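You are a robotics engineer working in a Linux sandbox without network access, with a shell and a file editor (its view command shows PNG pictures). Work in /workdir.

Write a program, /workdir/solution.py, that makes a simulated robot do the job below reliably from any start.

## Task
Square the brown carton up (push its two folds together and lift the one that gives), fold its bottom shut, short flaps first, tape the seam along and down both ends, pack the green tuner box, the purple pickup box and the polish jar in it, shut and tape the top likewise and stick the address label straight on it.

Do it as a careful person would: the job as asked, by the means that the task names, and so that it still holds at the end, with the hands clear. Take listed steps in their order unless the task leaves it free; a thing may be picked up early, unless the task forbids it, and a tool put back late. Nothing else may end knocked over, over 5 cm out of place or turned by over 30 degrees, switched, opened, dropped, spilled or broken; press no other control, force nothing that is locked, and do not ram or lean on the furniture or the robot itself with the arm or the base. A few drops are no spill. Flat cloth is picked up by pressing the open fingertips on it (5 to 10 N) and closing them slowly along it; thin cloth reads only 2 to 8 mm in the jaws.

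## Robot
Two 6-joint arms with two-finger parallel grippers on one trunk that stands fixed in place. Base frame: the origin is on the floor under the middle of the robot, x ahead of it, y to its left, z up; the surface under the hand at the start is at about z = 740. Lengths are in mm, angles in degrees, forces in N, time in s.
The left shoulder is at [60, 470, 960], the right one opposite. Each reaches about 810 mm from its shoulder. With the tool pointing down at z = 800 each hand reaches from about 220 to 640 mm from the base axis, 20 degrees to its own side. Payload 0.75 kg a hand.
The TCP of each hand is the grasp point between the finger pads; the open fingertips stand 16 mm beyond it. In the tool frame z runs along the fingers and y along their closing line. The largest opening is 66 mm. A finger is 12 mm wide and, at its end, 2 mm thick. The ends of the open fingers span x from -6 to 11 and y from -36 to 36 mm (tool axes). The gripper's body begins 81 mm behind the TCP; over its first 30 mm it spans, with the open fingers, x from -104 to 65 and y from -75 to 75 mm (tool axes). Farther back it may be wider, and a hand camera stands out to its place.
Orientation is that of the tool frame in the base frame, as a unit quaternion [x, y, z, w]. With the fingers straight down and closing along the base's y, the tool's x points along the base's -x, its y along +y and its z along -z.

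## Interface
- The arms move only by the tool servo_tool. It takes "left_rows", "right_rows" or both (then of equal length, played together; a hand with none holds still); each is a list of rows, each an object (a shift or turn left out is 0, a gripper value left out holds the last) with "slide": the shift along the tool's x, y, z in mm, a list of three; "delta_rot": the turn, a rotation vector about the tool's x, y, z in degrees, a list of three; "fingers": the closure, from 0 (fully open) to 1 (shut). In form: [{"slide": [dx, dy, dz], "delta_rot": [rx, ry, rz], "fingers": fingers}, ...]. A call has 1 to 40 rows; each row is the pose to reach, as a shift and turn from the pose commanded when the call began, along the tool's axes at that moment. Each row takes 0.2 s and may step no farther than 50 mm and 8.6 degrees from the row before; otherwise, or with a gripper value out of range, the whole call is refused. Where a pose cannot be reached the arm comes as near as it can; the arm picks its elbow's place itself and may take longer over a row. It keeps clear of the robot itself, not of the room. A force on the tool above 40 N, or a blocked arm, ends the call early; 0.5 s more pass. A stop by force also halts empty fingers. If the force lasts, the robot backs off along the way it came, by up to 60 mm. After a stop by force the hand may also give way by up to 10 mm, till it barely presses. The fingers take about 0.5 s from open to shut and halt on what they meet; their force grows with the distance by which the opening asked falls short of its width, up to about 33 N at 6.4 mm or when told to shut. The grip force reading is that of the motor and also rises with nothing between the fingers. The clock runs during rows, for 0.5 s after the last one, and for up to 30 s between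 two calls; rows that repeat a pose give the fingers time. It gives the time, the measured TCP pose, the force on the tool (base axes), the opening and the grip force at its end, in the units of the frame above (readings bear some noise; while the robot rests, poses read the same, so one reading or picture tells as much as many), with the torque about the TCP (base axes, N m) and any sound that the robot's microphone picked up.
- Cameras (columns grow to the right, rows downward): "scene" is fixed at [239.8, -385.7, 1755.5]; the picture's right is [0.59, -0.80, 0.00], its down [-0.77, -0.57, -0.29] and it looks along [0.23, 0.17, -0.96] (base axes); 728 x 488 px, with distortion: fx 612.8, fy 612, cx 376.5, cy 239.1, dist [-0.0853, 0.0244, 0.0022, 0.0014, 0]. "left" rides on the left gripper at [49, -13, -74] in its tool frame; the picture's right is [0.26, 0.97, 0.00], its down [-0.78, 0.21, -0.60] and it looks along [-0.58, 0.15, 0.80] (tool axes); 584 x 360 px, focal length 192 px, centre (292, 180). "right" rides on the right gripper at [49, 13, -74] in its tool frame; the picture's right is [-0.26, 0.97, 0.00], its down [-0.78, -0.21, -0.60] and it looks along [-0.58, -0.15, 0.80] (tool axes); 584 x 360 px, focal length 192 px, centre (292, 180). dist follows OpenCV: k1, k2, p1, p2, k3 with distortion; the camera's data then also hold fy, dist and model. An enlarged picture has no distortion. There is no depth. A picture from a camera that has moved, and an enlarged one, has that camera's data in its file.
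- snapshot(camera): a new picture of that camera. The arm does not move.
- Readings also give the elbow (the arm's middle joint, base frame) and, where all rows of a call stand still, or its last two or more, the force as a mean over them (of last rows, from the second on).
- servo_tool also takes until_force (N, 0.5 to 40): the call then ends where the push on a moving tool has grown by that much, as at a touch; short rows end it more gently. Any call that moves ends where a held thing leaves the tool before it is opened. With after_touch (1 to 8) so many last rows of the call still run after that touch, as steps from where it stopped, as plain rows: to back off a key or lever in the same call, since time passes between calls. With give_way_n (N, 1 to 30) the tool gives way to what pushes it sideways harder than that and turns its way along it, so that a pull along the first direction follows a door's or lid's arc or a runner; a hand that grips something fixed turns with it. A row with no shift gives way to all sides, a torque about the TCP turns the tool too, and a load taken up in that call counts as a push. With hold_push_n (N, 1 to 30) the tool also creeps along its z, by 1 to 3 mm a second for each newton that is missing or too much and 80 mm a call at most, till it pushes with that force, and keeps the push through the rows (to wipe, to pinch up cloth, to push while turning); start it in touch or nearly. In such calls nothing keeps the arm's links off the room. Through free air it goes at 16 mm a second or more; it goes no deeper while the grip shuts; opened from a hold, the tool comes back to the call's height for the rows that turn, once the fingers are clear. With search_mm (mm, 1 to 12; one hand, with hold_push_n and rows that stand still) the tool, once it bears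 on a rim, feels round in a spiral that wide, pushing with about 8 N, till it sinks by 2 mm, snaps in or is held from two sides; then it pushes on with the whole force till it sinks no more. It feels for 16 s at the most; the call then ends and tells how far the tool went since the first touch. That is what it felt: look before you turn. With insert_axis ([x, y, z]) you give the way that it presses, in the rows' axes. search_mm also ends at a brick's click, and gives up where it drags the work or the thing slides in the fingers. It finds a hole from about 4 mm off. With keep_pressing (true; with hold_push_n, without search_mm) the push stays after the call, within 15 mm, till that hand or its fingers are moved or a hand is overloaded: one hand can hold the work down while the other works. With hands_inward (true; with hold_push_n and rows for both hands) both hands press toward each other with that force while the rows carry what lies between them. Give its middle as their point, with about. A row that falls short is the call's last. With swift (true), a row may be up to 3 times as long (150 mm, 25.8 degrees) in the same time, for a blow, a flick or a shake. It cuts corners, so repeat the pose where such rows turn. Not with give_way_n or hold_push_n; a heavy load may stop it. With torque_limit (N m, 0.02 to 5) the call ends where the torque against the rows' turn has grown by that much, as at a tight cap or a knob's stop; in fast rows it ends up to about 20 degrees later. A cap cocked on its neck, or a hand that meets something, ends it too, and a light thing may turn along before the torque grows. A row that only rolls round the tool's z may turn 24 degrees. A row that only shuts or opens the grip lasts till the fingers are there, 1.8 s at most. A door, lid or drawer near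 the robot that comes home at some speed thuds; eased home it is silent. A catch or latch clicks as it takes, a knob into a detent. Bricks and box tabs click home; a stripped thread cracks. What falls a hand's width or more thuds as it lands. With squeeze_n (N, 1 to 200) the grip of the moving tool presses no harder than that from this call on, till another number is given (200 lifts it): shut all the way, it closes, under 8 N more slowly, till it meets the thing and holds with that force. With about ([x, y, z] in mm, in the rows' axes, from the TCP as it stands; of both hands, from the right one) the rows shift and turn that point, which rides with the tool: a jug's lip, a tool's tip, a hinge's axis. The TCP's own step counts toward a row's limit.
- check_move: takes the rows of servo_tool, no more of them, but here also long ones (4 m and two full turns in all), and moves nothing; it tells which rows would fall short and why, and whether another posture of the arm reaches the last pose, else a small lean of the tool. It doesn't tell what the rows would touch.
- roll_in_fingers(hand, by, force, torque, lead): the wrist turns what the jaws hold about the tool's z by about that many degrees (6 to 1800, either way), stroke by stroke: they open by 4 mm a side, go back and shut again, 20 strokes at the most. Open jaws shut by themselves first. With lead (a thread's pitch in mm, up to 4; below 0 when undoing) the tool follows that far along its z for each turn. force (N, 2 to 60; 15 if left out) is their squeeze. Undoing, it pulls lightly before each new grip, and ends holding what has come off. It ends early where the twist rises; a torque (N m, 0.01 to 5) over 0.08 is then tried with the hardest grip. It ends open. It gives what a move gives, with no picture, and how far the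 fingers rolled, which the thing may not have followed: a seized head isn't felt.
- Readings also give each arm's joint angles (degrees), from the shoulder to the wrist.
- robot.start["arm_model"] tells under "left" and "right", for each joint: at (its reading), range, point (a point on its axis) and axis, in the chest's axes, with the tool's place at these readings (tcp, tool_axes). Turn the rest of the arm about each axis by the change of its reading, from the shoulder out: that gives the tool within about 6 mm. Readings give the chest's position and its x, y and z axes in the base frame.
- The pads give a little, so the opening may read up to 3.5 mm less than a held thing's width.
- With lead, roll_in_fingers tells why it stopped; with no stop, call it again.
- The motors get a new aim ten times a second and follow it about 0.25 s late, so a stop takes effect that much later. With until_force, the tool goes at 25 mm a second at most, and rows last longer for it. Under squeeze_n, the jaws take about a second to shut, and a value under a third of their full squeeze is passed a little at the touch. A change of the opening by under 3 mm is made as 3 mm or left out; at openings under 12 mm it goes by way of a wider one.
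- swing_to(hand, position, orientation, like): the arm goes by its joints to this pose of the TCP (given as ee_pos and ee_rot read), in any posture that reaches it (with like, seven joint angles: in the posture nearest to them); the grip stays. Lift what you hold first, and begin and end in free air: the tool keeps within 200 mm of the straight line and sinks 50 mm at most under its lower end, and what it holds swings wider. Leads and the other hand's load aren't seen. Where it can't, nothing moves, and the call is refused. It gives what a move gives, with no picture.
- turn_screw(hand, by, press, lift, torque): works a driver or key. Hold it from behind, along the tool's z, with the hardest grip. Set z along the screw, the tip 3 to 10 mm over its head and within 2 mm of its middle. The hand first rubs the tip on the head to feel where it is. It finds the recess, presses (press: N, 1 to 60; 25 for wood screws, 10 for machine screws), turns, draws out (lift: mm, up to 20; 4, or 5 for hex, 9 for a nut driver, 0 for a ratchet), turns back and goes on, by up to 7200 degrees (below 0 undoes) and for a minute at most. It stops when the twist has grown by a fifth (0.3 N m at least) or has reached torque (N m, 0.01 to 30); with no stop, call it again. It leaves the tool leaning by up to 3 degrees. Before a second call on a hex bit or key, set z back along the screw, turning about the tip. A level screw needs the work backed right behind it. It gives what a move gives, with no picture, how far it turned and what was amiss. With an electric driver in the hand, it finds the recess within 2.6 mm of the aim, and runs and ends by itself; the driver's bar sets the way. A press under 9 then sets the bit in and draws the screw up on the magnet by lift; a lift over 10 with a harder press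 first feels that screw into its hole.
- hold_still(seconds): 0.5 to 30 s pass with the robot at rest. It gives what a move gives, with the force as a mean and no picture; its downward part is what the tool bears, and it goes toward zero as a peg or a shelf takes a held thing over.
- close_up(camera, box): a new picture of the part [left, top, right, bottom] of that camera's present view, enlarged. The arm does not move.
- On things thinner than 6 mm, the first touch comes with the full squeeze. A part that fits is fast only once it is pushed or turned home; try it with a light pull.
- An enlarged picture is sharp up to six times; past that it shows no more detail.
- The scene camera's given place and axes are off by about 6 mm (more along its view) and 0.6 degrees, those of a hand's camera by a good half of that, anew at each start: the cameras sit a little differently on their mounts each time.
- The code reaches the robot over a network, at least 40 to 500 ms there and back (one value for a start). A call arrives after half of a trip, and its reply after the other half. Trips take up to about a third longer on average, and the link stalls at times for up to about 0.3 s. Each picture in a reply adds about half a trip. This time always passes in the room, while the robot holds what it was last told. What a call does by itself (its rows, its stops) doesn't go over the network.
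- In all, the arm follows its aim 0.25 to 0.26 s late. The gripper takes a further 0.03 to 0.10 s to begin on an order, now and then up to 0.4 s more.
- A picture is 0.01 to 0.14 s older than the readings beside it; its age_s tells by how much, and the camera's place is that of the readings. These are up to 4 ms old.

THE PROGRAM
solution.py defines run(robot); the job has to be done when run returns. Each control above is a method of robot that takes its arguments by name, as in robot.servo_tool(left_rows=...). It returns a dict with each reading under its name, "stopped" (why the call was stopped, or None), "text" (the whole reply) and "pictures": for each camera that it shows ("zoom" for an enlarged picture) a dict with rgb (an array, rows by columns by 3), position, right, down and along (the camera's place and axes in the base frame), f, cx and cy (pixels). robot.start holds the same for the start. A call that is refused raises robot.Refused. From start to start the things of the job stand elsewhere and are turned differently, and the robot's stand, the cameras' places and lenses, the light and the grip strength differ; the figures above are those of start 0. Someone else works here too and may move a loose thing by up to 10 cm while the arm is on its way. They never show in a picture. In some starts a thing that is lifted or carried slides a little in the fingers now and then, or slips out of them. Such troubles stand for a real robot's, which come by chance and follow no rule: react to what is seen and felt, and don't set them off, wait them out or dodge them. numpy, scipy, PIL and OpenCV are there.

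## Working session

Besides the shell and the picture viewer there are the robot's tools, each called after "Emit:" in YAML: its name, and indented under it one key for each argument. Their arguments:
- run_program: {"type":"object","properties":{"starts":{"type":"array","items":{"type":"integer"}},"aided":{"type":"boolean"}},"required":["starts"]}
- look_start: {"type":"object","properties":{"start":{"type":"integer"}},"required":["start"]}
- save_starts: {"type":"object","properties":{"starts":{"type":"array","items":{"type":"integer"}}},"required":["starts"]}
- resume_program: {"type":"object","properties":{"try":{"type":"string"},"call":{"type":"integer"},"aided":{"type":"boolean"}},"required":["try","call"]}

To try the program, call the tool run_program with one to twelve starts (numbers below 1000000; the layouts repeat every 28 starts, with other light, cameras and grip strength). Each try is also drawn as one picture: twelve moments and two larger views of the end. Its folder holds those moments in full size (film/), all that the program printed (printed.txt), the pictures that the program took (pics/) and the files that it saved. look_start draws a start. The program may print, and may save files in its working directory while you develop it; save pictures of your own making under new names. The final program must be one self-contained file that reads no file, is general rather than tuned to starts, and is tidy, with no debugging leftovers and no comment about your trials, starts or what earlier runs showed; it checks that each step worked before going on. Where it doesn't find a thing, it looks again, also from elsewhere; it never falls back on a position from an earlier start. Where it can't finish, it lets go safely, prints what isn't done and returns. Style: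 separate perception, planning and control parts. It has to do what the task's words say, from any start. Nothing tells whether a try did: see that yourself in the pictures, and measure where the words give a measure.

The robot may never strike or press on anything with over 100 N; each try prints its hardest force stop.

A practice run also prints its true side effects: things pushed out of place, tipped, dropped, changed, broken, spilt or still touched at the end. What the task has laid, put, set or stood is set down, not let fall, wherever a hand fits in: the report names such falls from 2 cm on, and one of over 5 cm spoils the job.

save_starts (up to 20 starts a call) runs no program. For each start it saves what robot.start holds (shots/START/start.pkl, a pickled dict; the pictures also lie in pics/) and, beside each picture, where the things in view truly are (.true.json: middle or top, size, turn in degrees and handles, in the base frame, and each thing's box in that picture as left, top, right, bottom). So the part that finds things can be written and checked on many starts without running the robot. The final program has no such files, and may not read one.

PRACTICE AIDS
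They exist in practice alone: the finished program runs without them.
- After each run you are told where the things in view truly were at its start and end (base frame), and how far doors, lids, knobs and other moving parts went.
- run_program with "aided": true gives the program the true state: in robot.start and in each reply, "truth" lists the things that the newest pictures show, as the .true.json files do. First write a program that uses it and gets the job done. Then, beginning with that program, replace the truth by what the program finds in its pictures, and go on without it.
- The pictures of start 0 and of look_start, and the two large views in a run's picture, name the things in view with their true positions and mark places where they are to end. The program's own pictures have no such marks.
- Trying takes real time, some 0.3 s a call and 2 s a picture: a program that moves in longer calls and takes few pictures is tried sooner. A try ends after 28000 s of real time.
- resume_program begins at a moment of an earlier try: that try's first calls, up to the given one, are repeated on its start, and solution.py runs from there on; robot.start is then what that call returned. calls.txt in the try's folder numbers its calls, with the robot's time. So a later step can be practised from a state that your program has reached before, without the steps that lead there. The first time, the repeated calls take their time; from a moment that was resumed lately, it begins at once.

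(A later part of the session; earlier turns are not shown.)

```bash
cd /workdir; ls; ls dev; wc -l dev/*.py; cat dev/base.py
```

```text
__pycache__
dev
dry.py
lg.sh
mk.py
mk.sh
pics
runs
shots
sim.sh
solution.py
start0
tmp
base.py
base_old.py
bird.py
camerr.py
dbg.py
e1.py
e2.py
e3.py
e4.py
e5.py
e6.py
e7.py
e8.py
eye.py
find.py
fitcam.py
fitcam2.py
fitj.py
fitj2.py
geo.py
gun0.py
gungeo.py
job.py
lay.py
mont.py
plan.py
plat.py
shape.py
sq.py
t1.py
t2.py
t3.py
t4.py
t5.py
t6.py
viewcal.py
   355 dev/base.py
   253 dev/base_old.py
    26 dev/bird.py
    27 dev/camerr.py
    96 dev/dbg.py
    18 dev/e1.py
     6 dev/e2.py
    11 dev/e3.py
    12 dev/e4.py
    35 dev/e5.py
    18 dev/e6.py
    23 dev/e7.py
    16 dev/e8.py
   217 dev/eye.py
   122 dev/find.py
    48 dev/fitcam.py
    27 dev/fitcam2.py
    32 dev/fitj.py
    30 dev/fitj2.py
    91 dev/geo.py
    20 dev/gun0.py
    23 dev/gungeo.py
   136 dev/job.py
    16 dev/lay.py
    19 dev/mont.py
    32 dev/plan.py
    10 dev/plat.py
   140 dev/shape.py
   104 dev/sq.py
    49 dev/t1.py
    30 dev/t2.py
    26 dev/t3.py
    13 dev/t4.py
    21 dev/t5.py
    20 dev/t6.py
    13 dev/viewcal.py
  2135 total
import copy
import re

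import numpy as np
import cv2
from scipy.optimize import least_squares
from scipy.spatial.transform import Rotation

HANDS = ('left', 'right')
SIDE = {'left': 1.0, 'right': -1.0}
TABLE = 740.0
X, Y, Z = np.eye(3)


def vec(*a):
    return np.array(a, float)


def unit(v):
    v = np.asarray(v, float)
    return v / np.linalg.norm(v)


def rot(axis, deg):
    return Rotation.from_rotvec(unit(axis) * np.radians(deg)).as_matrix()


def rotvec(R):
    return np.degrees(Rotation.from_matrix(R).as_rotvec())


def from_rotvec(v):
    return Rotation.from_rotvec(np.radians(v)).as_matrix()


def pose(p=(0, 0, 0), R=None):
    T = np.eye(4)
    T[:3, 3] = p
    if R is not None:
        T[:3, :3] = R
    return T


def inv(T):
    return pose(-T[:3, :3].T @ T[:3, 3], T[:3, :3].T)


def apply(T, P):
    return np.asarray(P, float) @ T[:3, :3].T + T[:3, 3]


def shifted(T, d):
    return pose(T[:3, 3] + d, T[:3, :3])


def aim(along, closing):
    """Tool axes with the fingers along one direction and the jaws' line nearest to another."""
    z = unit(along)
    y = unit(np.asarray(closing, float) - z * np.dot(closing, z))
    return np.column_stack([np.cross(y, z), y, z])


def blend(A, B, t):
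    return pose(A[:3, 3] * (1 - t) + B[:3, 3] * t,
                A[:3, :3] @ from_rotvec(t * rotvec(A[:3, :3].T @ B[:3, :3])))


def gap(A, B):
    return np.linalg.norm(A[:3, 3] - B[:3, 3]), np.linalg.norm(rotvec(A[:3, :3].T @ B[:3, :3]))


LOW = vec(-175, -104, 2, -175, -105, -175)
HIGH = vec(175, 70, 178, 175, 126, 175)
UPPER, FORE, HAND = vec(60, 0, 300), 300.0, 200.0


def rz(d):
    c, s = np.cos(np.radians(d)), np.sin(np.radians(d))
    return np.array([[c, -s, 0], [s, c, 0], [0, 0, 1.0]])


def ry(d):
    c, s = np.cos(np.radians(d)), np.sin(np.radians(d))
    return np.array([[c, 0, s], [0, 1.0, 0], [-s, 0, c]])


def links(hand, q):
    """Frames of the upper arm, the forearm, the wrist and the tool."""
    s = SIDE[hand]
    base = rz(-s * q[0])
    upper = pose((60, 470 * s, 960), base @ ry(q[1]))
    fore = pose(apply(upper, UPPER), base @ ry(q[1] + q[2]))
    wrist = pose(apply(fore, (0, 0, FORE)), fore[:3, :3] @ rz(-s * q[3]) @ ry(q[4]))
    tool = pose(apply(wrist, (0, 0, HAND)), wrist[:3, :3] @ rz(-s * q[5]))
    return upper, fore, wrist, tool


def forward(hand, q):
    return links(hand, q)[3]


def postures(hand, T):
    """Joint angles that give a tool pose, whether within the joints' ranges or not."""
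    s = SIDE[hand]
    w = T[:3, 3] - HAND * T[:3, 2] - (60, 470 * s, 960)
    q1 = -s * np.degrees(np.arctan2(w[1], w[0]))
    r, a = np.hypot(w[0], w[1]), np.linalg.norm(UPPER)
    d = np.hypot(r, w[2])
    c = (d * d - a * a - FORE * FORE) / (2 * a * FORE)
    if abs(c) > 1:
        return []
    bend = np.arccos(c)
    lean = np.arctan2(r, w[2]) - np.arctan2(FORE * np.sin(bend), a + FORE * np.cos(bend))
    crank = np.arctan2(UPPER[0], UPPER[2])
    q2, q3 = np.degrees(lean - crank), np.degrees(bend + crank)
    M = (rz(-s * q1) @ ry(q2 + q3)).T @ T[:3, :3]
    out = []
    for k in (1, -1):
        q5 = k * np.degrees(np.arccos(np.clip(M[2, 2], -1, 1)))
        q4 = np.degrees(np.arctan2(k * M[1, 2], k * M[0, 2]))
        q6 = np.degrees(np.arctan2(k * M[2, 1], -k * M[2, 0]))
        out.append(vec(q1, q2, q3, -s * q4, q5, -s * q6))
    return out


def margin(q):
    return float(np.min(np.minimum(q - LOW, HIGH - q)))


def posture(hand, T):
    """The joint angles for a tool pose, with the wrist bent the usual way if its ranges allow."""
    for q in postures(hand, T):
        if margin(q) > 0:
            return q
    raise Trouble('the %s hand cannot reach' % hand)


def line(A, B, mm=30.0, deg=7.0):
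    d, a = gap(A, B)
    n = max(1, int(np.ceil(max(d / mm, a / deg))))
    return [blend(A, B, (i + 1) / n) for i in range(n)]


class Trouble(Exception):
    """A step that did not work."""


def follow(hand, path, q):
    """The joint angles along a path for an arm that begins at q; None where it is out of reach."""
    out = []
    for T in path:
        qs = postures(hand, T)
        if not qs:
            return None
        q = min(qs, key=lambda c: np.abs(c - q)[3:].sum())
        out.append(q)
    return np.array(out)


STIFFNESS = vec(2.5, 5.0, 4.0, 1.0, 1.5, 0.5)


def torques(hand, q, loads):
    """Joint torques in N m from forces, each given as (link, point in the link's frame, force)."""
    frames, s = links(hand, q), SIDE[hand]
    upper, fore, wrist, tool = frames
    axes = np.array([-s * Z, upper[:3, 1], upper[:3, 1], -s * fore[:3, 2], wrist[:3, 1], -s * tool[:3, 2]])
    points = np.array([F[:3, 3] for F in (upper, upper, fore, wrist, wrist, tool)])
    total = np.zeros(6)
    for link, point, force in loads:
        n = (2, 4, 5, 6)[link]
        total[:n] += (axes * np.cross(apply(frames[link], point) - points, force)).sum(1)[:n] / 1000
    return total


WEIGHTS = [(0, (20, 0, 205), -7.75 * Z), (1, (0, 0, 186), -7.16 * Z), (2, (0, 0, 46), -1.13 * Z), (3, (-5, 0, -90), -5.89 * Z)]


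def refined(hand, q, position):
    """Joint readings, made to agree with the finer reading of the hand's position."""
    p = forward(hand, q)[:3, 3]
    J = np.column_stack([(forward(hand, q + 0.1 * e)[:3, 3] - p) / 0.1 for e in np.eye(6)])
    return q + J.T @ np.linalg.solve(J @ J.T + np.eye(3), np.asarray(position, float) - p)


class Arm:
    """One arm: where it truly is, where it is wanted, and the order that makes up for offsets, sag and friction."""

    def __init__(self, hand):
        self.hand = hand
        self.offset = np.zeros(6)
        self.bias = np.zeros(6)
        self.drag = np.zeros(6)
        self.push, self.point, self.load = np.zeros(3), vec(0, 0, 16), []
        self.read = self.want = self.sent = None
        self.in_step = False

    @property
    def q(self):
        return self.read + self.offset

    @property
    def at(self):
        return forward(self.hand, self.q)

    @property
    def goal(self):
        return forward(self.hand, self.want)

    @property
    def lag(self):
        return self.goal[:3, 3] - self.at[:3, 3]

    def stay(self):
        self.want, self.sent, self.drag, self.push = self.q, forward(self.hand, self.read), np.zeros(6), np.zeros(3)
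        self.in_step = False

    def order(self, q, drag, push):
        weight = torques(self.hand, q, WEIGHTS)
        sag = vec(0, 0.17, -0.1, 0, 0, 0) - vec(0, 0.25, 0, 0.79, 1.0, 0) * weight
        friction = vec(0.2, 0.56 + 0.07 * abs(weight[1]), 0.4, 0.23, 0.24, 0.2)
        effort = torques(self.hand, q, [(3, self.point, push)] + self.load) / STIFFNESS
        return np.clip(q - self.offset + sag + effort + self.bias + drag * friction, LOW + 0.3, HIGH - 0.3)

    def orders(self, qs, pushes):
        want, drag, out = self.want, self.drag, []
        for q, push in zip(qs, pushes):
            drag = np.clip(drag + (q - want) / 0.25, -1, 1)
            want = q
            out.append((want, drag, push, forward(self.hand, self.order(q, drag, push))))
        return out


class Rig:
    """The two arms, driven by true poses."""

    def __init__(self, robot):
        self.robot = robot
        self.arm = {h: Arm(h) for h in HANDS}
        self.take(robot.start)
        for arm in self.arm.values():
            arm.stay()

    def take(self, reply):
        self.reply = reply
        for h, arm in self.arm.items():
            arm.read = refined(h, np.delete(np.array(reply[h + '_joint angles'], float), 2), reply[h + '_ee_pos'])
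            arm.force = np.array(reply.get(h + '_mean force', reply[h + '_force']), float)
            arm.width = reply[h + '_grip_width']
        return reply

    def goal(self, hand):
        return self.arm[hand].goal

    def at(self, hand):
        return self.arm[hand].at

    def play(self, paths, fingers=None, **options):
        """Takes the hands through their poses, one pose a row."""
        joints = {}
        for h, path in paths.items():
            qs = follow(h, path, self.arm[h].want)
            if qs is None or min(margin(q) for q in qs) < 0 or np.abs(np.diff(np.vstack([self.arm[h].want, qs]), axis=0)).max() > 90:
                print('unreachable', h, None if qs is None else np.vstack([self.arm[h].want, qs]).round().astype(int))
                raise Trouble('the %s hand cannot reach' % h)
            joints[h] = list(qs)
        return self.drive(joints, fingers, **options)

    def drive(self, joints, fingers=None, push=None, loose=False, **options):
        """Plays joint angles; push gives the force that a hand is to exert at the end, or one for each row."""
        n, plan = max(len(qs) for qs in joints.values()), {}
        for h, qs in joints.items():
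            arm = self.arm[h]
            forces = np.asarray((push or {}).get(h, arm.push), float)
            forces = np.linspace(arm.push, forces, n + 1)[1:] if forces.ndim == 1 else forces
            plan[h] = arm.orders(qs + qs[-1:] * (n - len(qs)), forces)
        steps, grips, last = [], [], {h: self.arm[h].sent for h in plan}
        for i in range(n):
            k = max(len(line(last[h], plan[h][i][3], 48.0, 8.3)) for h in plan)
            steps += [{h: (*plan[h][i][:3], blend(last[h], plan[h][i][3], (j + 1) / k)) for h in plan} for j in range(k)]
            grips += [{h: {'fingers': float(np.ravel(f)[min(i, np.size(f) - 1)])} for h, f in (fingers or {}).items()}] * k
            last = {h: plan[h][i][3] for h in plan}
        first = 0
        while first < len(steps):
            part, rows = steps[first:first + 40], {}
            for h in plan:
                moves = [inv(self.arm[h].sent) @ step[h][3] for step in part]
                rows[h + '_rows'] = [{'slide': D[:3, 3].tolist(), 'delta_rot': rotvec(D[:3, :3]).tolist(), **grip.get(h, {})}
                                     for D, grip in zip(moves, grips[first:])]
            reply = self.take(self.robot.servo_tool(**rows, **options))
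            stop = reply['stopped']
            row = re.search(r'row (\d+)', stop or '')
            done = min(int(row.group(1)), len(part)) if row else len(part)
            first += done
            for h in plan:
                arm = self.arm[h]
                arm.want, arm.drag, arm.push, arm.sent = part[done - 1][h]
                if stop and (len(plan) == 1 or h in stop or not row):
                    arm.stay()
            if stop and not (loose and 'left the tool' in stop):
                break
        return reply

    def move(self, hand, *targets, mm=30.0, deg=7.0, fingers=None, push=None, **options):
        path = route(self.goal(hand), targets, mm, deg)
        return self.play({hand: path}, None if fingers is None else {hand: fingers}, push=None if push is None else {hand: push}, **options)

    def touch(self, hand, way, distance, give=4.0, step=3.0):
        """Steps on from free air till the hand stays behind by give; tells whether it met something."""
        arm, way = self.arm[hand], unit(way)
        least = np.inf
        for _ in range(int(np.ceil(distance / step))):
            self.move(hand, shifted(arm.goal, step * way))
            least = min(least, arm.lag @ way)
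            if self.reply['stopped'] or arm.lag @ way > least + give:
                return True
        return False

    def both(self, L, R, mm=30.0, deg=7.0, fingers=None, **options):
        ends = {'left': L, 'right': R}
        n = max(len(line(self.goal(h), T, mm, deg)) for h, T in ends.items())
        return self.play({h: [blend(self.goal(h), T, (i + 1) / n) for i in range(n)] for h, T in ends.items()}, fingers, **options)

    def grip(self, hand, closure, rows=3, **options):
        return self.drive({hand: [self.arm[hand].want] * rows}, {hand: closure}, **options)

    def swing(self, hand, q):
        arm = self.arm[hand]
        drag = np.clip((q - arm.q) / 0.25, -1, 1)
        order = arm.order(q, drag, np.zeros(3))
        T = forward(hand, order)
        reply = self.take(self.robot.swing_to(hand=hand, position=T[:3, 3].tolist(), like=np.insert(order, 2, 0.0).tolist(),
                                              orientation=Rotation.from_matrix(T[:3, :3]).as_quat().tolist()))
        arm.want, arm.drag, arm.push, arm.sent, arm.in_step = q, drag, np.zeros(3), T, True
        if reply['stopped']:
            arm.stay()
        return reply

    def trim(self, hand):
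        """In free air: takes what the arm still lags, as under a load, into its later orders."""
        arm = self.arm[hand]
        arm.bias = np.clip(arm.bias + arm.want - arm.q, -6, 6)


def route(A, targets, mm=30.0, deg=7.0):
    path = []
    for B in targets:
        path += line(A, B, mm, deg)
        A = B
    return path


def tip_pose(P, R):
    """The tool pose that has the fingertips' middle at P."""
    return pose(np.asarray(P, float) - 16.0 * R[:, 2], R)
```

```bash
cd /workdir; cat dev/shape.py dev/eye.py
```

```text
def lattice(xs, ys, zs):
    return np.array(np.meshgrid(xs, ys, zs), float).reshape(3, -1).T


def cuboid(size, middle=(0, 0, 0)):
    return lattice(*[(-s / 2, s / 2) for s in size]) + middle


def cylinder(radius, low, high, n=20):
    a = np.linspace(0, 2 * np.pi, n, endpoint=False)
    return np.array([(radius * np.cos(t), radius * np.sin(t), z) for t in a for z in (low, high)])


def place(x, y, yaw, z=TABLE):
    return pose((x, y, z), rz(yaw))


def heading(v):
    return np.degrees(np.arctan2(v[1], v[0]))


def wrapped(angle, period=360.0):
    return (angle + period / 2) % period - period / 2


LENGTH, WIDTH, WALL, FLAP, CARD = 240.0, 170.0, 101.0, 85.5, 3.5
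SIDES = ('left', 'front', 'right', 'back')


def wall_frames(corner):
    """Frames in the middle of the carton's walls (x along the wall, y inward, z toward the upper flaps) and their lengths.

    The carton's own frame has x along the seam toward the left and y toward the front wall; corner is 90 when it is square.
    """
    c, s = WIDTH / 2 * np.cos(np.radians(corner)), WIDTH / 2 * np.sin(np.radians(corner))
    ends = np.array([(LENGTH / 2 - c, -s, 0), (LENGTH / 2 + c, s, 0), (c - LENGTH / 2, s, 0), (-LENGTH / 2 - c, -s, 0)])
    return [(pose((a + b) / 2, rz(heading(b - a))) @ pose((0, -CARD / 2, 0)), length)
            for a, b, length in zip(ends, np.roll(ends, -1, axis=0), (WIDTH, LENGTH) * 2)]


def hinge_height(length):
    return 51.0 if length == LENGTH else 47.0


def carton_solids(K, corner, upper, lower):
    """The twelve panels of the carton; upper and lower give the angles by which its flaps are folded in."""
    out = []
    for (F, length), up, down in zip(wall_frames(corner), upper, lower):
        h = hinge_height(length)
        out.append(apply(K @ F, cuboid((length, CARD, 2 * h))))
        for k, angle in ((1, up), (-1, down)):
            c, s = np.cos(np.radians(angle)), np.sin(np.radians(angle))
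            panel = cuboid((length - 3, CARD, FLAP), (0, 0, FLAP / 2)) @ np.array([[1, 0, 0], [0, c, -s], [0, s, c]])
            out.append(apply(K @ F, (panel + (0, 0, h)) * (1, 1, k)))
    return out


def lying_frame(x, y, yaw, corner):
    """The carton's frame when its front wall lies at this place on the table, the bottom flaps toward the robot."""
    c, s = WIDTH / 2 * np.cos(np.radians(corner)), WIDTH / 2 * np.sin(np.radians(corner))
    return place(x, y, yaw) @ pose((0, -c, CARD + s), np.column_stack([Y, -Z, -X]))


ITEMS = {'green tuner box': (115.0, 50.0, 34.0), 'purple pickup box': (90.0, 52.0, 38.0), 'polish jar': (52.0, 52.0, 42.0)}
FEEDER, LABEL = (120.0, 118.0, 75.0), (46.0, 76.0, 0.4)
HANDLE = cuboid((129, 18, 29), (-125, -24, 0))
ROLL = cylinder(52.5, -23, 25, 24) + (0, 1.5, 0)
ROLLER = vec(105.7, -62.3, 0)
GUN = np.vstack([cylinder(54, -29, 29, 8), lattice((94, 118), (-74, -38), (-29, 29)), lattice((-193, -130), (-33, -11), (-18, 18))])


def item_solids(name, T):
    size = ITEMS[name]
    return [apply(T, cylinder(size[0] / 2, 0, size[2]) if name == 'polish jar' else cuboid(size, (0, 0, size[2] / 2)))]


def finger_points(opening, side):
    return np.vstack([lattice((-3 - 0.25 * d, 11 + 0.24 * d), [side * (opening / 2 + w) for w in (0, 2 + 0.36 * d)], (16 - d,))
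                      for d in (0, 20, 42, 65)])


BODY = np.vstack([lattice((-25, 25), (-75, -38, 0, 38, 75), (-72, -97)),
                  lattice((-104, -65), (-22, 22), (-81, -108, -135)),
                  lattice((45, 66), (-22, 22), (-66, -86)),
                  lattice((-32, 32), (-28, 28), (-120, -160, -200, -225))])
FOREARM = lattice((-30, 30), (-30, 30), (0, 75, 150, 225, 290))


def hand_points(opening=66.0):
    """Points on the outside of a hand, in the tool frame."""
    return np.vstack([finger_points(opening, -1), finger_points(opening, 1), BODY])


class Block:
    """An obstacle: a box given by the pose of its middle and its size."""

    def __init__(self, T, size):
        self.T, self.half = T, np.asarray(size, float) / 2

    def distance(self, points):
        d = np.abs((points - self.T[:3, 3]) @ self.T[:3, :3]) - self.half
        return np.linalg.norm(np.maximum(d, 0), axis=-1) + np.minimum(d.max(axis=-1), 0)

    @property
    def corners(self):
        return apply(self.T, cuboid(2 * self.half))


def standing_block(T, size):
    return Block(T @ pose((0, 0, size[2] / 2)), size)


SHELF = 833.0
PLATFORM = Block(pose((-120, 0, SHELF - 200)), (600, 1180, 400))
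TOP = Block(pose((600, 0, TABLE - 100)), (900, 2400, 200))


def column(hand):
    return Block(pose((60, 470 * SIDE[hand], 900)), (150, 150, 180))


def arm_blocks(hand, q):
    upper, fore, _, tool = links(hand, q)
    return [Block(upper @ pose((15, 0, 150)), (110, 80, 380)), Block(fore @ pose((0, 0, 150)), (70, 75, 340)),
            Block(tool @ pose((-19, 0, -105)), (172, 50, 75)), Block(tool @ pose((0, 0, -85)), (52, 152, 30)),
            Block(tool @ pose((0, 0, -28)), (44, 100, 88)), Block(tool @ pose((0, 0, -165)), (66, 60, 130))]


def direction(azimuth, down=0.0):
    return rz(azimuth) @ ry(down) @ X


def level(azimuth, down, roll=0.0):
    """Tool axes with the fingers pointing this way and the jaws level, the camera under them; then rolled."""
    return aim(direction(azimuth, down), direction(azimuth + 90)) @ rz(roll)


def leaning(way, angle):
    """The direction that leans from straight down toward a level direction by this angle."""
    return -Z * np.cos(np.radians(angle)) + unit(way) * np.sin(np.radians(angle))
ERRORS = {'left': vec(1.5, 1, 1, 3, 3, 3, 2.5, 2.5, 5, 0.3, 0.3, 0.3), 'scene': vec(5, 5, 12, 0.6, 0.6, 0.6)}
ERRORS['right'] = ERRORS['left']

# Weights on log(red/green), log(blue/green) and log(green), each less the table's; then the values for 'not' and 'surely'.
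COLOURS = {'brown': ((1, -1, 0), 0.07, 0.33), 'red': ((1, 0.3, 0), 0.3, 0.7), 'dark': ((0, 0.5, -1), 0.2, 0.7),
           'white': ((-0.5, 0.5, 1), 0.05, 0.45), 'green tuner box': ((-1, -0.3, 0), 0.1, 0.3),
           'purple pickup box': ((1.3, 1, 0), 0.14, 0.36), 'polish jar': ((-1.2, -1, 0), 0.2, 0.6)}


def hull(points):
    return cv2.convexHull(points.astype(np.float32), returnPoints=False).ravel()


def sample(image, px, outside=0.0):
    px = px.astype(np.float32).reshape(len(px), -1, 2)
    return cv2.remap(image, px[..., 0], px[..., 1], cv2.INTER_LINEAR, borderMode=cv2.BORDER_CONSTANT, borderValue=outside)


class View:
    """A picture, with what is known of the camera that took it."""

    def __init__(self, camera, picture, read, optics):
        self.camera, self.read, self.optics = camera, read, optics
        rgb = np.ascontiguousarray(picture['rgb'][..., :3])
        self.f = vec(picture['f'], picture.get('fy', picture['f']))
        self.middle = vec(picture['cx'], picture['cy']) - 0.5
        if np.any(picture.get('dist', 0)):
            K = np.array([[self.f[0], 0, self.middle[0]], [0, self.f[1], self.middle[1]], [0, 0, 1]])
            rgb = cv2.undistort(rgb, K, np.array(picture['dist'], float))
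        self.rgb = rgb
        axes = Rotation.from_matrix(np.column_stack([picture[k] for k in ('right', 'down', 'along')])).as_matrix()
        self.mount = pose(picture['position'], axes)
        if camera in HANDS:
            self.mount = inv(forward(camera, read)) @ self.mount
        light = np.log(cv2.GaussianBlur(rgb.astype(np.float32), (0, 0), 0.7) + 6)
        self.tones = np.dstack([light[..., 0] - light[..., 1], light[..., 2] - light[..., 1], light[..., 1]])
        self.hidden = np.zeros(rgb.shape[:2], np.uint8)
        self.scores = {}

    def pose(self, error=None):
        e = self.optics.error[self.camera] if error is None else error
        T = self.mount @ pose(e[-6:-3], from_rotvec(e[-3:]))
        return T if self.read is None else forward(self.camera, self.read + e[:6]) @ T

    def from_tool(self):
        """The same picture, for things that are given in the tool frame."""
        view = copy.copy(self)
        view.read, view.hidden = None, np.zeros_like(self.hidden)
        return view

    def project(self, points, T=None):
        T = self.pose() if T is None else T
        P = (np.asarray(points, float) - T[:3, 3]) @ T[:3, :3]
        return P[..., :2] / np.maximum(P[..., 2:], 8.0) * self.f + self.middle

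    def lift(self, px, z):
        """The points at the height z that these pixels show."""
        T = self.pose()
        rays = np.column_stack([(px - self.middle) / self.f, np.ones(len(px))]) @ T[:3, :3].T
        return T[:3, 3] + rays * ((z - T[2, 3]) / np.minimum(rays[:, 2], -1e-3))[:, None]

    def cover(self, solids, T=None):
        T = self.pose() if T is None else T
        mask = np.zeros(self.rgb.shape[:2], np.uint8)
        for solid in solids:
            if ((solid - T[:3, 3]) @ T[:3, 2]).max() > 8:
                px = np.clip(self.project(solid, T), -20000, 20000)
                cv2.fillConvexPoly(mask, np.round(px[hull(px)] * 8).astype(np.int32), 1, shift=3)
        return mask

    def hide(self, solids, rim=5):
        self.hidden |= cv2.dilate(self.cover(solids), np.ones((2 * rim + 1,) * 2, np.uint8))

    def hide_robot(self, solids):
        """Hides the dark pixels where these solids may be."""
        self.hide(solids, 9)
        maybe, self.hidden = self.hidden, self.hidden.copy()
        dark = cv2.dilate((self.score('dark') > 0.5).astype(np.uint8), np.ones((5, 5), np.uint8))
        self.hidden = maybe & dark

    def table_tones(self):
        px = self.project(lattice(np.arange(400, 620, 8), np.arange(-750, 380, 8), (TABLE,)))
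        tones = sample(self.tones, px)[:, 0][sample(self.hidden, px, 1)[:, 0] == 0]
        if len(tones) < 100:
            tones = self.tones[self.hidden == 0]
        tones = tones[tones[:, 2] > np.percentile(tones[:, 2], 80) - 0.45]
        warm = tones[:, 0] - tones[:, 1]
        return np.median(tones[np.abs(warm - np.percentile(warm, 30)) < 0.08], axis=0)

    def score(self, colour):
        """For each pixel, from 0 to 1, how surely it has this colour."""
        if colour not in self.scores:
            if 'table' not in self.scores:
                here = self.table_tones()
                self.scores['table'] = np.append(self.optics.cast.setdefault(self.camera, here[:2]), here[2])
            weights, none, sure = COLOURS[colour]
            tones = self.tones - self.scores['table']
            s = np.clip((tones @ vec(*weights) - none) / (sure - none), 0, 1).astype(np.float32)
            if colour == 'purple pickup box':
                s *= np.clip((np.minimum(tones[..., 0] + 0.02, tones[..., 1] - 0.02)) / 0.08, 0, 1).astype(np.float32)
            if colour in ITEMS or colour == 'white':
                s = cv2.morphologyEx(s, cv2.MORPH_CLOSE, np.ones((3, 3), np.uint8))
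                filled = np.zeros(s.shape, np.uint8)
                for contour in cv2.findContours((s > 0.6).astype(np.uint8), cv2.RETR_EXTERNAL, cv2.CHAIN_APPROX_SIMPLE)[0]:
                    cv2.fillConvexPoly(filled, cv2.convexHull(contour), 1)
                s = np.maximum(s, cv2.erode(filled, np.ones((3, 3), np.uint8)))
            self.scores[colour] = s
        return self.scores[colour]

    def outline(self, solids, T, step=4.0):
        """Points on the outline of some convex solids: two corners' numbers, the share of the second, and the outward normal."""
        corners, first, rows = np.vstack(solids), 0, []
        px, depth = self.project(corners, T), (corners - T[:3, 3]) @ T[:3, 2]
        for solid in solids:
            ring = first + hull(px[first:first + len(solid)])
            centre = px[ring].mean(0)
            first += len(solid)
            for a, b in zip(ring, np.roll(ring, -1)):
                d = px[b] - px[a]
                length = np.hypot(*d)
                if min(depth[a], depth[b]) > 20 and length > 1.0:
                    n = vec(d[1], -d[0]) / length
                    count = int(np.clip(length / step + 0.5, 1, 60))
                    rows += [(a, b, (i + 0.5) / count, *(n if n @ (px[a] - centre) > 0 else -n)) for i in range(count)]
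        rows = np.array(rows).reshape(-1, 5)
        ends, share, normals = rows[:, :2].astype(int), rows[:, 2:3], rows[:, 3:]
        if not len(rows):
            return ends, share, normals
        at = self.project(between(corners, ends, share), T)
        blocked = self.cover(solids, T) | self.hidden
        keep = (sample(blocked, at + 2 * normals, 1) + sample(blocked, at + 4 * normals, 1) + sample(self.hidden, at - 2 * normals, 1))[:, 0] == 0
        return ends[keep], share[keep], normals[keep]

    def edges(self, colour, at, normals, reach):
        """How far along each normal the colour ends, and whether it plainly does."""
        ts = np.arange(-reach - 1, reach + 1.01, 0.5)
        px = at[:, None] + ts[None, :, None] * normals[:, None]
        w, score = max(1.5, reach / 5) * normals[:, None], self.score(colour)
        fall = sample(score, px - w) - sample(score, px + w) + 0.5 * (sample(score, px - 2 * w) - sample(score, px + 2 * w))
        fall *= (sample(self.hidden, px - 2 * w, 1) + sample(self.hidden, px + 2 * w, 1)) == 0
        best = np.argmax(fall * np.exp(-0.5 * (ts / reach) ** 2), axis=1)
        peak = fall[np.arange(len(at)), best]
        weights = np.maximum(fall - 0.6 * peak[:, None], 0) * (np.abs(ts - ts[best][:, None]) <= max(3, reach / 2.5)) + 1e-9
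        shift = (weights * ts).sum(1) / weights.sum(1)
        if reach <= 4:
            for _ in range(2):
                tones = sample(self.tones, at[:, None] + (shift[:, None] + np.arange(-3, 3.1, 0.5))[..., None] * normals[:, None])
                level = np.exp(tones[..., 2]) if colour in ('dark', 'white') else tones @ vec(*COLOURS[colour][0])
                inside, outside = level[:, :2].mean(1, keepdims=True), level[:, -2:].mean(1, keepdims=True)
                share = np.clip((level[:, 2:-2] - outside) / (inside - outside + 1e-9), -0.2, 1.2)
                shift = shift + np.clip(4.5 * (share.mean(1) - 0.5), -1, 1)
        return shift, peak > 0.45


def between(corners, ends, share):
    return corners[ends[:, 0]] * (1 - share) + corners[ends[:, 1]] * share


class Optics:
    """What has been learnt of the cameras: the errors of their places, and their colour casts."""

    def __init__(self):
        self.error = {c: np.zeros(len(spread)) for c, spread in ERRORS.items()}
        self.cast = {}


class Model:
    """A thing in some views: parts(values) gives its solids by colour; the values are expected within spread."""

    def __init__(self, parts, values, spread, views):
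        self.parts, self.views = parts, views
        self.values, self.spread = np.array(values, float), np.array(spread, float)
        self.expected = self.values.copy()
        self.agreement, self.seen = 0.0, 0

    def measure(self, reach, calibrate):
        """For each view: how far the edges lie off the outline, and how that changes with the values and the camera's errors."""
        variants = [self.parts(v) for v in [self.values] + list(self.values + 0.05 * np.eye(len(self.values)))]
        good = total = 0
        for view in self.views:
            T, error = view.pose(), view.optics.error[view.camera]
            moved = [view.pose(error + 0.05 * e) for e in np.eye(len(error))] if calibrate else []
            for colour, solids in variants[0].items():
                ends, share, normals = view.outline(solids, T)
                if len(ends):
                    points = between(np.vstack(solids), ends, share)
                    at = view.project(points, T)
                    shift, plain = view.edges(colour, at, normals, reach)
                    good, total = good + np.sum(plain & (np.abs(shift) < 2)), total + len(at)
                    others = [view.project(between(np.vstack(v[colour]), ends, share), T) for v in variants[1:]]
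                    others += [view.project(points, M) for M in moved]
                    yield view.camera, shift[plain], ((np.array(others) - at) * normals).sum(2).T[plain] / 0.05
        self.agreement, self.seen = good / max(total, 1), int(good)


def fit(models, reaches=(24, 16, 10, 6, 4, 3, 3), optics=None):
    """Moves the models, and the cameras of the optics if given, till the outlines lie on the colours' edges."""
    cameras = list(ERRORS) if optics else []
    blocks = [m.values for m in models] + [optics.error[c] for c in cameras]
    starts = np.cumsum([0] + [len(b) for b in blocks])
    spread = np.concatenate([m.spread for m in models] + [ERRORS[c] for c in cameras])
    expected = np.concatenate([m.expected for m in models] + [0 * ERRORS[c] for c in cameras])
    for reach in reaches:
        J, r = [np.zeros((0, len(spread)))], [np.zeros(0)]
        for i, model in enumerate(models):
            for camera, shift, change in model.measure(reach, bool(optics)):
                columns = [i] + ([len(models) + cameras.index(camera)] if optics else [])
                J.append(np.zeros((len(shift), len(spread))))
                J[-1][:, np.concatenate([np.arange(starts[k], starts[k + 1]) for k in columns])] = change
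                r.append(shift)
        J, r, step = np.vstack(J), np.concatenate(r), np.zeros(len(spread))
        for scale in (reach, reach / 2, reach / 4, reach / 4):
            w = 1 / (1 + ((r - J @ step) / scale) ** 2) ** 2 / (0.8 * reach) ** 2
            step = np.linalg.solve(J.T @ (J * w[:, None]) + np.diag(spread ** -2.0),
                                   J.T @ (w * r) + (expected - np.concatenate(blocks)) / spread ** 2)
        for block, first in zip(blocks, starts):
            block += step[first:first + len(block)]
```

```bash
cd /workdir; cat dev/find.py dev/geo.py dev/plan.py
```

```text
def fingertip_parts(_):
    """The ends of the open fingers, in the tool frame."""
    return {'dark': [np.vstack([lattice((-1 - 0.16 * d, 10.4 + 0.223 * d), [k * (33 + w) for w in (0, 0.6 + 0.38 * d)], (15.1 - d,))
                                for d in (0, 36)]) for k in (-1, 1)]}


class Thing:
    """A thing on a level surface: its solids by colour, patches that give it away from above, and how it may be turned.

    A patch is (colour, height, size, middle); values are x, y and the turn of the thing's frame.
    """

    def __init__(self, name, solids, patches, turns, boxes):
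        self.name, self.solids, self.patches, self.turns, self.boxes = name, solids, patches, turns, boxes
        self.values, self.z = None, TABLE

    @property
    def frame(self):
        return place(*self.values, self.z)

    @property
    def blocks(self):
        return [standing_block(self.frame @ pose((*middle, 0)), size) for size, middle in self.boxes]

    def parts(self, values):
        return {colour: [apply(place(*values, self.z), s) for s in solids] for colour, solids in self.solids.items()}


def packed_thing(name):
    size = ITEMS[name]
    return Thing(name, {name: item_solids(name, pose())}, [(name, size[2] / 2, np.add(size[:2], 6), (0, 0))],
                 (0,) if name == 'polish jar' else range(0, 180, 10), [(size, (0, 0))])


def things_of_the_job():
    flat = carton_solids(lying_frame(0, 0, 0, 2.0), 2.0, (0,) * 4, (0,) * 4)
    things = [Thing('flat carton', {'brown': [s - TABLE * Z for s in flat]}, [('brown', 8, (274, 412), (0, -85))],
                    range(-40, 41, 5), [((274, 414, 14), (0, -85))]),
              Thing('tape gun', {'red': [HANDLE + 29 * Z], 'brown': [ROLL + 29 * Z]},
                    [('red', 35, (129, 26), (-125, -24)), ('brown', 35, (96, 96), (0, 0))], range(-70, 71, 7),
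                    [((108, 108, 58), (0, 0)), ((140, 26, 48), (-124, -23)), ((70, 60, 58), (85, -46))]),
              Thing('label feeder', {'white': [cuboid(LABEL, (-60, 0, FEEDER[2]))]},
                    [('white', FEEDER[2], LABEL[:2], (-60, 0)), ('dark', 50, (110, 120), (10, 0))], range(-60, 61, 8),
                    [(FEEDER, (0, 0)), ((46, 76, 77), (-60, 0))])]
    return {t.name: t for t in things + [packed_thing(name) for name in ITEMS]}


def search(views, thing, middle, reach, cell=4.0):
    """Where, within reach of the middle, the views best show the thing's patches; and how well, up to 1."""
    half = int(np.ceil(max(np.hypot(*(np.abs(m) + np.divide(s, 2))) for _, _, s, m in thing.patches) / cell)) + 5
    xs, ys = (c + cell * np.arange(-half - int(r / cell), half + int(r / cell) + 1) for c, r in zip(middle, np.broadcast_to(reach, 2)))
    grid = np.dstack(np.meshgrid(xs, ys, indexing='ij'))
    maps = []
    for colour, height, _, _ in thing.patches:
        points = np.dstack([grid, np.full(grid.shape[:2], thing.z + height)])
        total, weight = np.zeros((2, *grid.shape[:2]), np.float32)
        for view in views:
            px = view.project(points)
            seen = sample(view.hidden, px, 1) == 0
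            total += seen * (2 * sample(view.score(colour), px) - 1)
            weight += seen
        maps.append(total / (weight + 0.05))
    local, found = cell * np.dstack(np.meshgrid(*[np.arange(-half, half + 1)] * 2, indexing='ij')), []
    for turn in thing.turns:
        match = 0
        for evidence, (_, _, size, centre) in zip(maps, thing.patches):
            out = (np.abs(local @ rz(turn)[:2, :2] - centre) - np.divide(size, 2)).max(2)
            inside, ring = out < 0, (out > 2) & (out < 18)
            match = match + cv2.matchTemplate(evidence, (inside / inside.sum() - ring / ring.sum()).astype(np.float32), cv2.TM_CCORR)
        i, j = np.unravel_index(np.argmax(match), match.shape)
        found.append((float(match[i, j]) / 2 / len(maps), xs[i + half], ys[j + half], turn))
    quality, *values = max(found)
    return np.array(values, float), quality


def locate(views, thing, middle, reach):
    """Finds a thing near the middle and notes its place; tells whether it did."""
    values, quality = search(views, thing, middle, reach)
    if quality < 0.22:
        return False
    model = Model(thing.parts, values, (20, 20, 20 if len(thing.turns) > 1 else 0.01), views)
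    fit([model], (12, 8, 5, 4, 3, 3))
    if model.agreement < 0.4 or model.seen < 15:
        return False
    thing.values = model.values
    return True


class Sight:
    """Takes pictures, and learns from the first ones how far the cameras and the joints' readings are off."""

    def __init__(self, rig):
        self.rig, self.optics = rig, Optics()

    def view(self, camera):
        rig, solids = self.rig, []
        picture = rig.robot.snapshot(camera=camera)['pictures'][camera]
        view = View(camera, picture, rig.arm[camera].read if camera in HANDS else None, self.optics)
        for hand, arm in rig.arm.items():
            solids += [column(hand).corners]
            if hand == camera:
                solids += [apply(arm.at, np.vstack([finger_points(arm.width, k), lattice((-26, 28), [k * (arm.width / 2 + w) for w in (0, 40)], (-36, -64))]))
                           for k in (-1, 1)]
            else:
                solids += [b.corners for b in arm_blocks(hand, arm.q)]
        view.hide_robot(solids)
        if camera in HANDS:
            view.hidden[300:] = 1
        return view

    def calibrate(self, things, views, open_views, reaches):
        """Fits the things' places, the cameras' errors and the joints' offsets together."""
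        fingers = Model(fingertip_parts, (), (), [v.from_tool() for v in open_views])
        fit([fingers], (12, 12, 8, 8, 6, 4), self.optics)
        models = [Model(t.parts, t.values, (200, 200, 40), views) for t in things]
        fit([fingers] + models, reaches, self.optics)
        for thing, model in zip(things, models):
            thing.values = model.values
        for hand, arm in self.rig.arm.items():
            arm.want = arm.want - arm.offset + self.optics.error[hand][:6]
            arm.offset = self.optics.error[hand][:6].copy()
        return models[0].agreement
def clearance(path, blocks, opening=66.0):
    points = hand_points(opening)
    points = np.vstack([apply(T, points) for T in path])
    return min([999.0] + [float(b.distance(points).min()) for b in blocks])


def ease(hand, path, flip=0):
    """How far, in degrees, an arm stays from its limits, its own body and a straight wrist along a path; below 0: out of reach."""
    first = postures(hand, path[0])
    qs = follow(hand, path, first[flip]) if first else None
    if qs is None:
        return -99.0
    points = np.vstack([apply(T, hand_points()) for T in path])
    own = np.hypot(points[:, 0] - 60, points[:, 1] - 470 * SIDE[hand]).min() - 95
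    step = np.abs(np.diff(qs, axis=0)).max() if len(qs) > 1 else 0
    return min(min(margin(q) for q in qs), (qs[:, 2].min() - 18), 160 - qs[:, 2].max(), np.abs(qs[:, 4]).min() - 4,
               PLATFORM.distance(points).min() - 8, own, 60 - step)


def carton_block(U, height=89.0):
    """The standing carton, from the frame on its upper hinges, with the flaps that high over them."""
    tall = U[2, 3] + height - TABLE
    return Block(U @ pose((0, 0, height - tall / 2)), (250, 180, tall))


def way_round(hand, qa, qb, blocks, room=25.0, held=None):
    """Joint angles that take an arm from qa to qb clear of the obstacles."""
    points = hand_points() if held is None else np.vstack([hand_points(), held])
    blocks = blocks + [TOP, PLATFORM, column(hand)]

    def free(q):
        _, fore, _, tool = links(hand, q)
        P = np.vstack([apply(tool, points), apply(fore, FOREARM)])
        return np.array([b.distance(P).min() for b in blocks]), tool[:3, 3]

    (ca, pa), (cb, pb) = free(qa), free(qb)

    def steps(a, b):
        n = int(np.ceil(np.max(np.abs(b - a) / (3, 3, 4, 6, 6, 6)))) + 1
        return np.linspace(a, b, n + 1)[1:]

    def passable(a, b):
        qs = steps(a, b)
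        for q in qs[np.argsort(np.arange(len(qs)) % 4, kind='stable')]:
            c, p = free(q)
            need = np.minimum(room, np.minimum(ca + 0.15 * np.linalg.norm(p - pa), cb + 0.15 * np.linalg.norm(p - pb)) - 3)
            if (c < need).any():
                return False
        return True

    def length(qs):
        return np.linalg.norm(np.diff(qs, axis=0) * (1, 1, 1, 0.6, 0.6, 0.4), axis=1).sum()

    if passable(qa, qb):
        return list(steps(qa, qb))
    rng = np.random.default_rng(0)
    low, high = vec(-25, -45, 20, -150, 8, -172), vec(115, 68, 150, 150, 122, 172)
    for spread in (0.5, 1.0, 1.6):
        near = [[q] + [v for v in (np.clip(q + spread * rng.normal((0, -14, 0, 0, -8, 0), (16, 14, 14, 14, 22, 14)), low, high)
                                   for _ in range(30)) if passable(q, v)] for q in (qa, qb)]
        for way in sorted(([qa, a, b, qb] for a in near[0] for b in near[1]), key=length)[:150]:
            if passable(way[1], way[2]):
                return [q for a, b in zip(way, way[1:]) if a is not b for q in steps(a, b)]
    raise Trouble('the %s arm finds no way round' % hand)


def looking(hand, target, azimuth, down, distance, roll=0.0):
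    """The pose in which a hand's camera sees a target beyond the fingertips, along the given direction."""
    R = level(azimuth, down, roll) @ ry(9)
    return pose(np.asarray(target, float) - distance * direction(azimuth, down) - R @ vec(49, -13 * SIDE[hand], -74), R)


def bearing(hand, point):
    return heading(np.asarray(point)[:2] - (60, 470 * SIDE[hand]))


def shortfall(value, enough, least):
    """0 where a margin is enough, 1 where it is the least that will do, and steeply more below that."""
    return (max(enough - value, 0) / (enough - least)) ** 2


def strain(hand, path):
    return shortfall(ease(hand, path), 20, 3)


def best(options, cost, what, limit=4.0):
    """The option of the least cost, which has to be under the limit."""
    value, option = min(((cost(o), o) for o in options), key=lambda pair: pair[0], default=(np.inf, None))
    if value > limit:
        raise Trouble('no way to %s' % what)
    return option
def grasps_of(name):
    """Tool poses on a thing that is to be packed, in its frame, each with what speaks against it."""
    jar = name == 'polish jar'
    return [(pose((along, 0, 26 + 0.3 * abs(lean)), rz(turn) @ ry(tilt) @ rot(X, lean) @ aim(-Z, Y)), abs(tilt) / 200 + abs(lean) / 40 + abs(along) / 150)
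            for turn in range(0, 360, 20 if jar else 180) for tilt in (-30, -15, 0, 15, 30)
            for lean in ((0,) if jar else (-10, -5, 0, 5, 10)) for along in ((0,) if jar else (-28, 0, 28))]


def item_points(name):
    length, width, height = ITEMS[name]
    return lattice(np.linspace(-length / 2, length / 2, 5), (-width / 2, width / 2), (0, height))


def way_up(hand, T, held, blocks):
    """Poses that lift a thing, first out from under whatever stands too near."""
    ways = [[shifted(T, (*side, z)) for z in (12, 85)] for side in [(0, 0)] + [25 * direction(a)[:2] for a in range(0, 360, 45)]]
    return max(ways, key=lambda way: min(min(b.distance(apply(way[0], held)).min() for b in blocks), 12) + min(ease(hand, way), 10))


def above(T, height=105.0):
    """The pose from which a hand comes down to a grasp."""
    return shifted(T, height * unit(Z - T[:3, 2]))


def pick_cost(hand, T, blocks):
    return strain(hand, [above(T), T]) + shortfall(clearance(line(above(T), T), blocks), 14, 3)


def jaws_level(R):
    """The nearest tool axes in which the jaws close on the level."""
    y = unit(R[:, 1] * (1, 1, 0))
    return aim(R[:, 2] - y * (y @ R[:, 2]), y)
```

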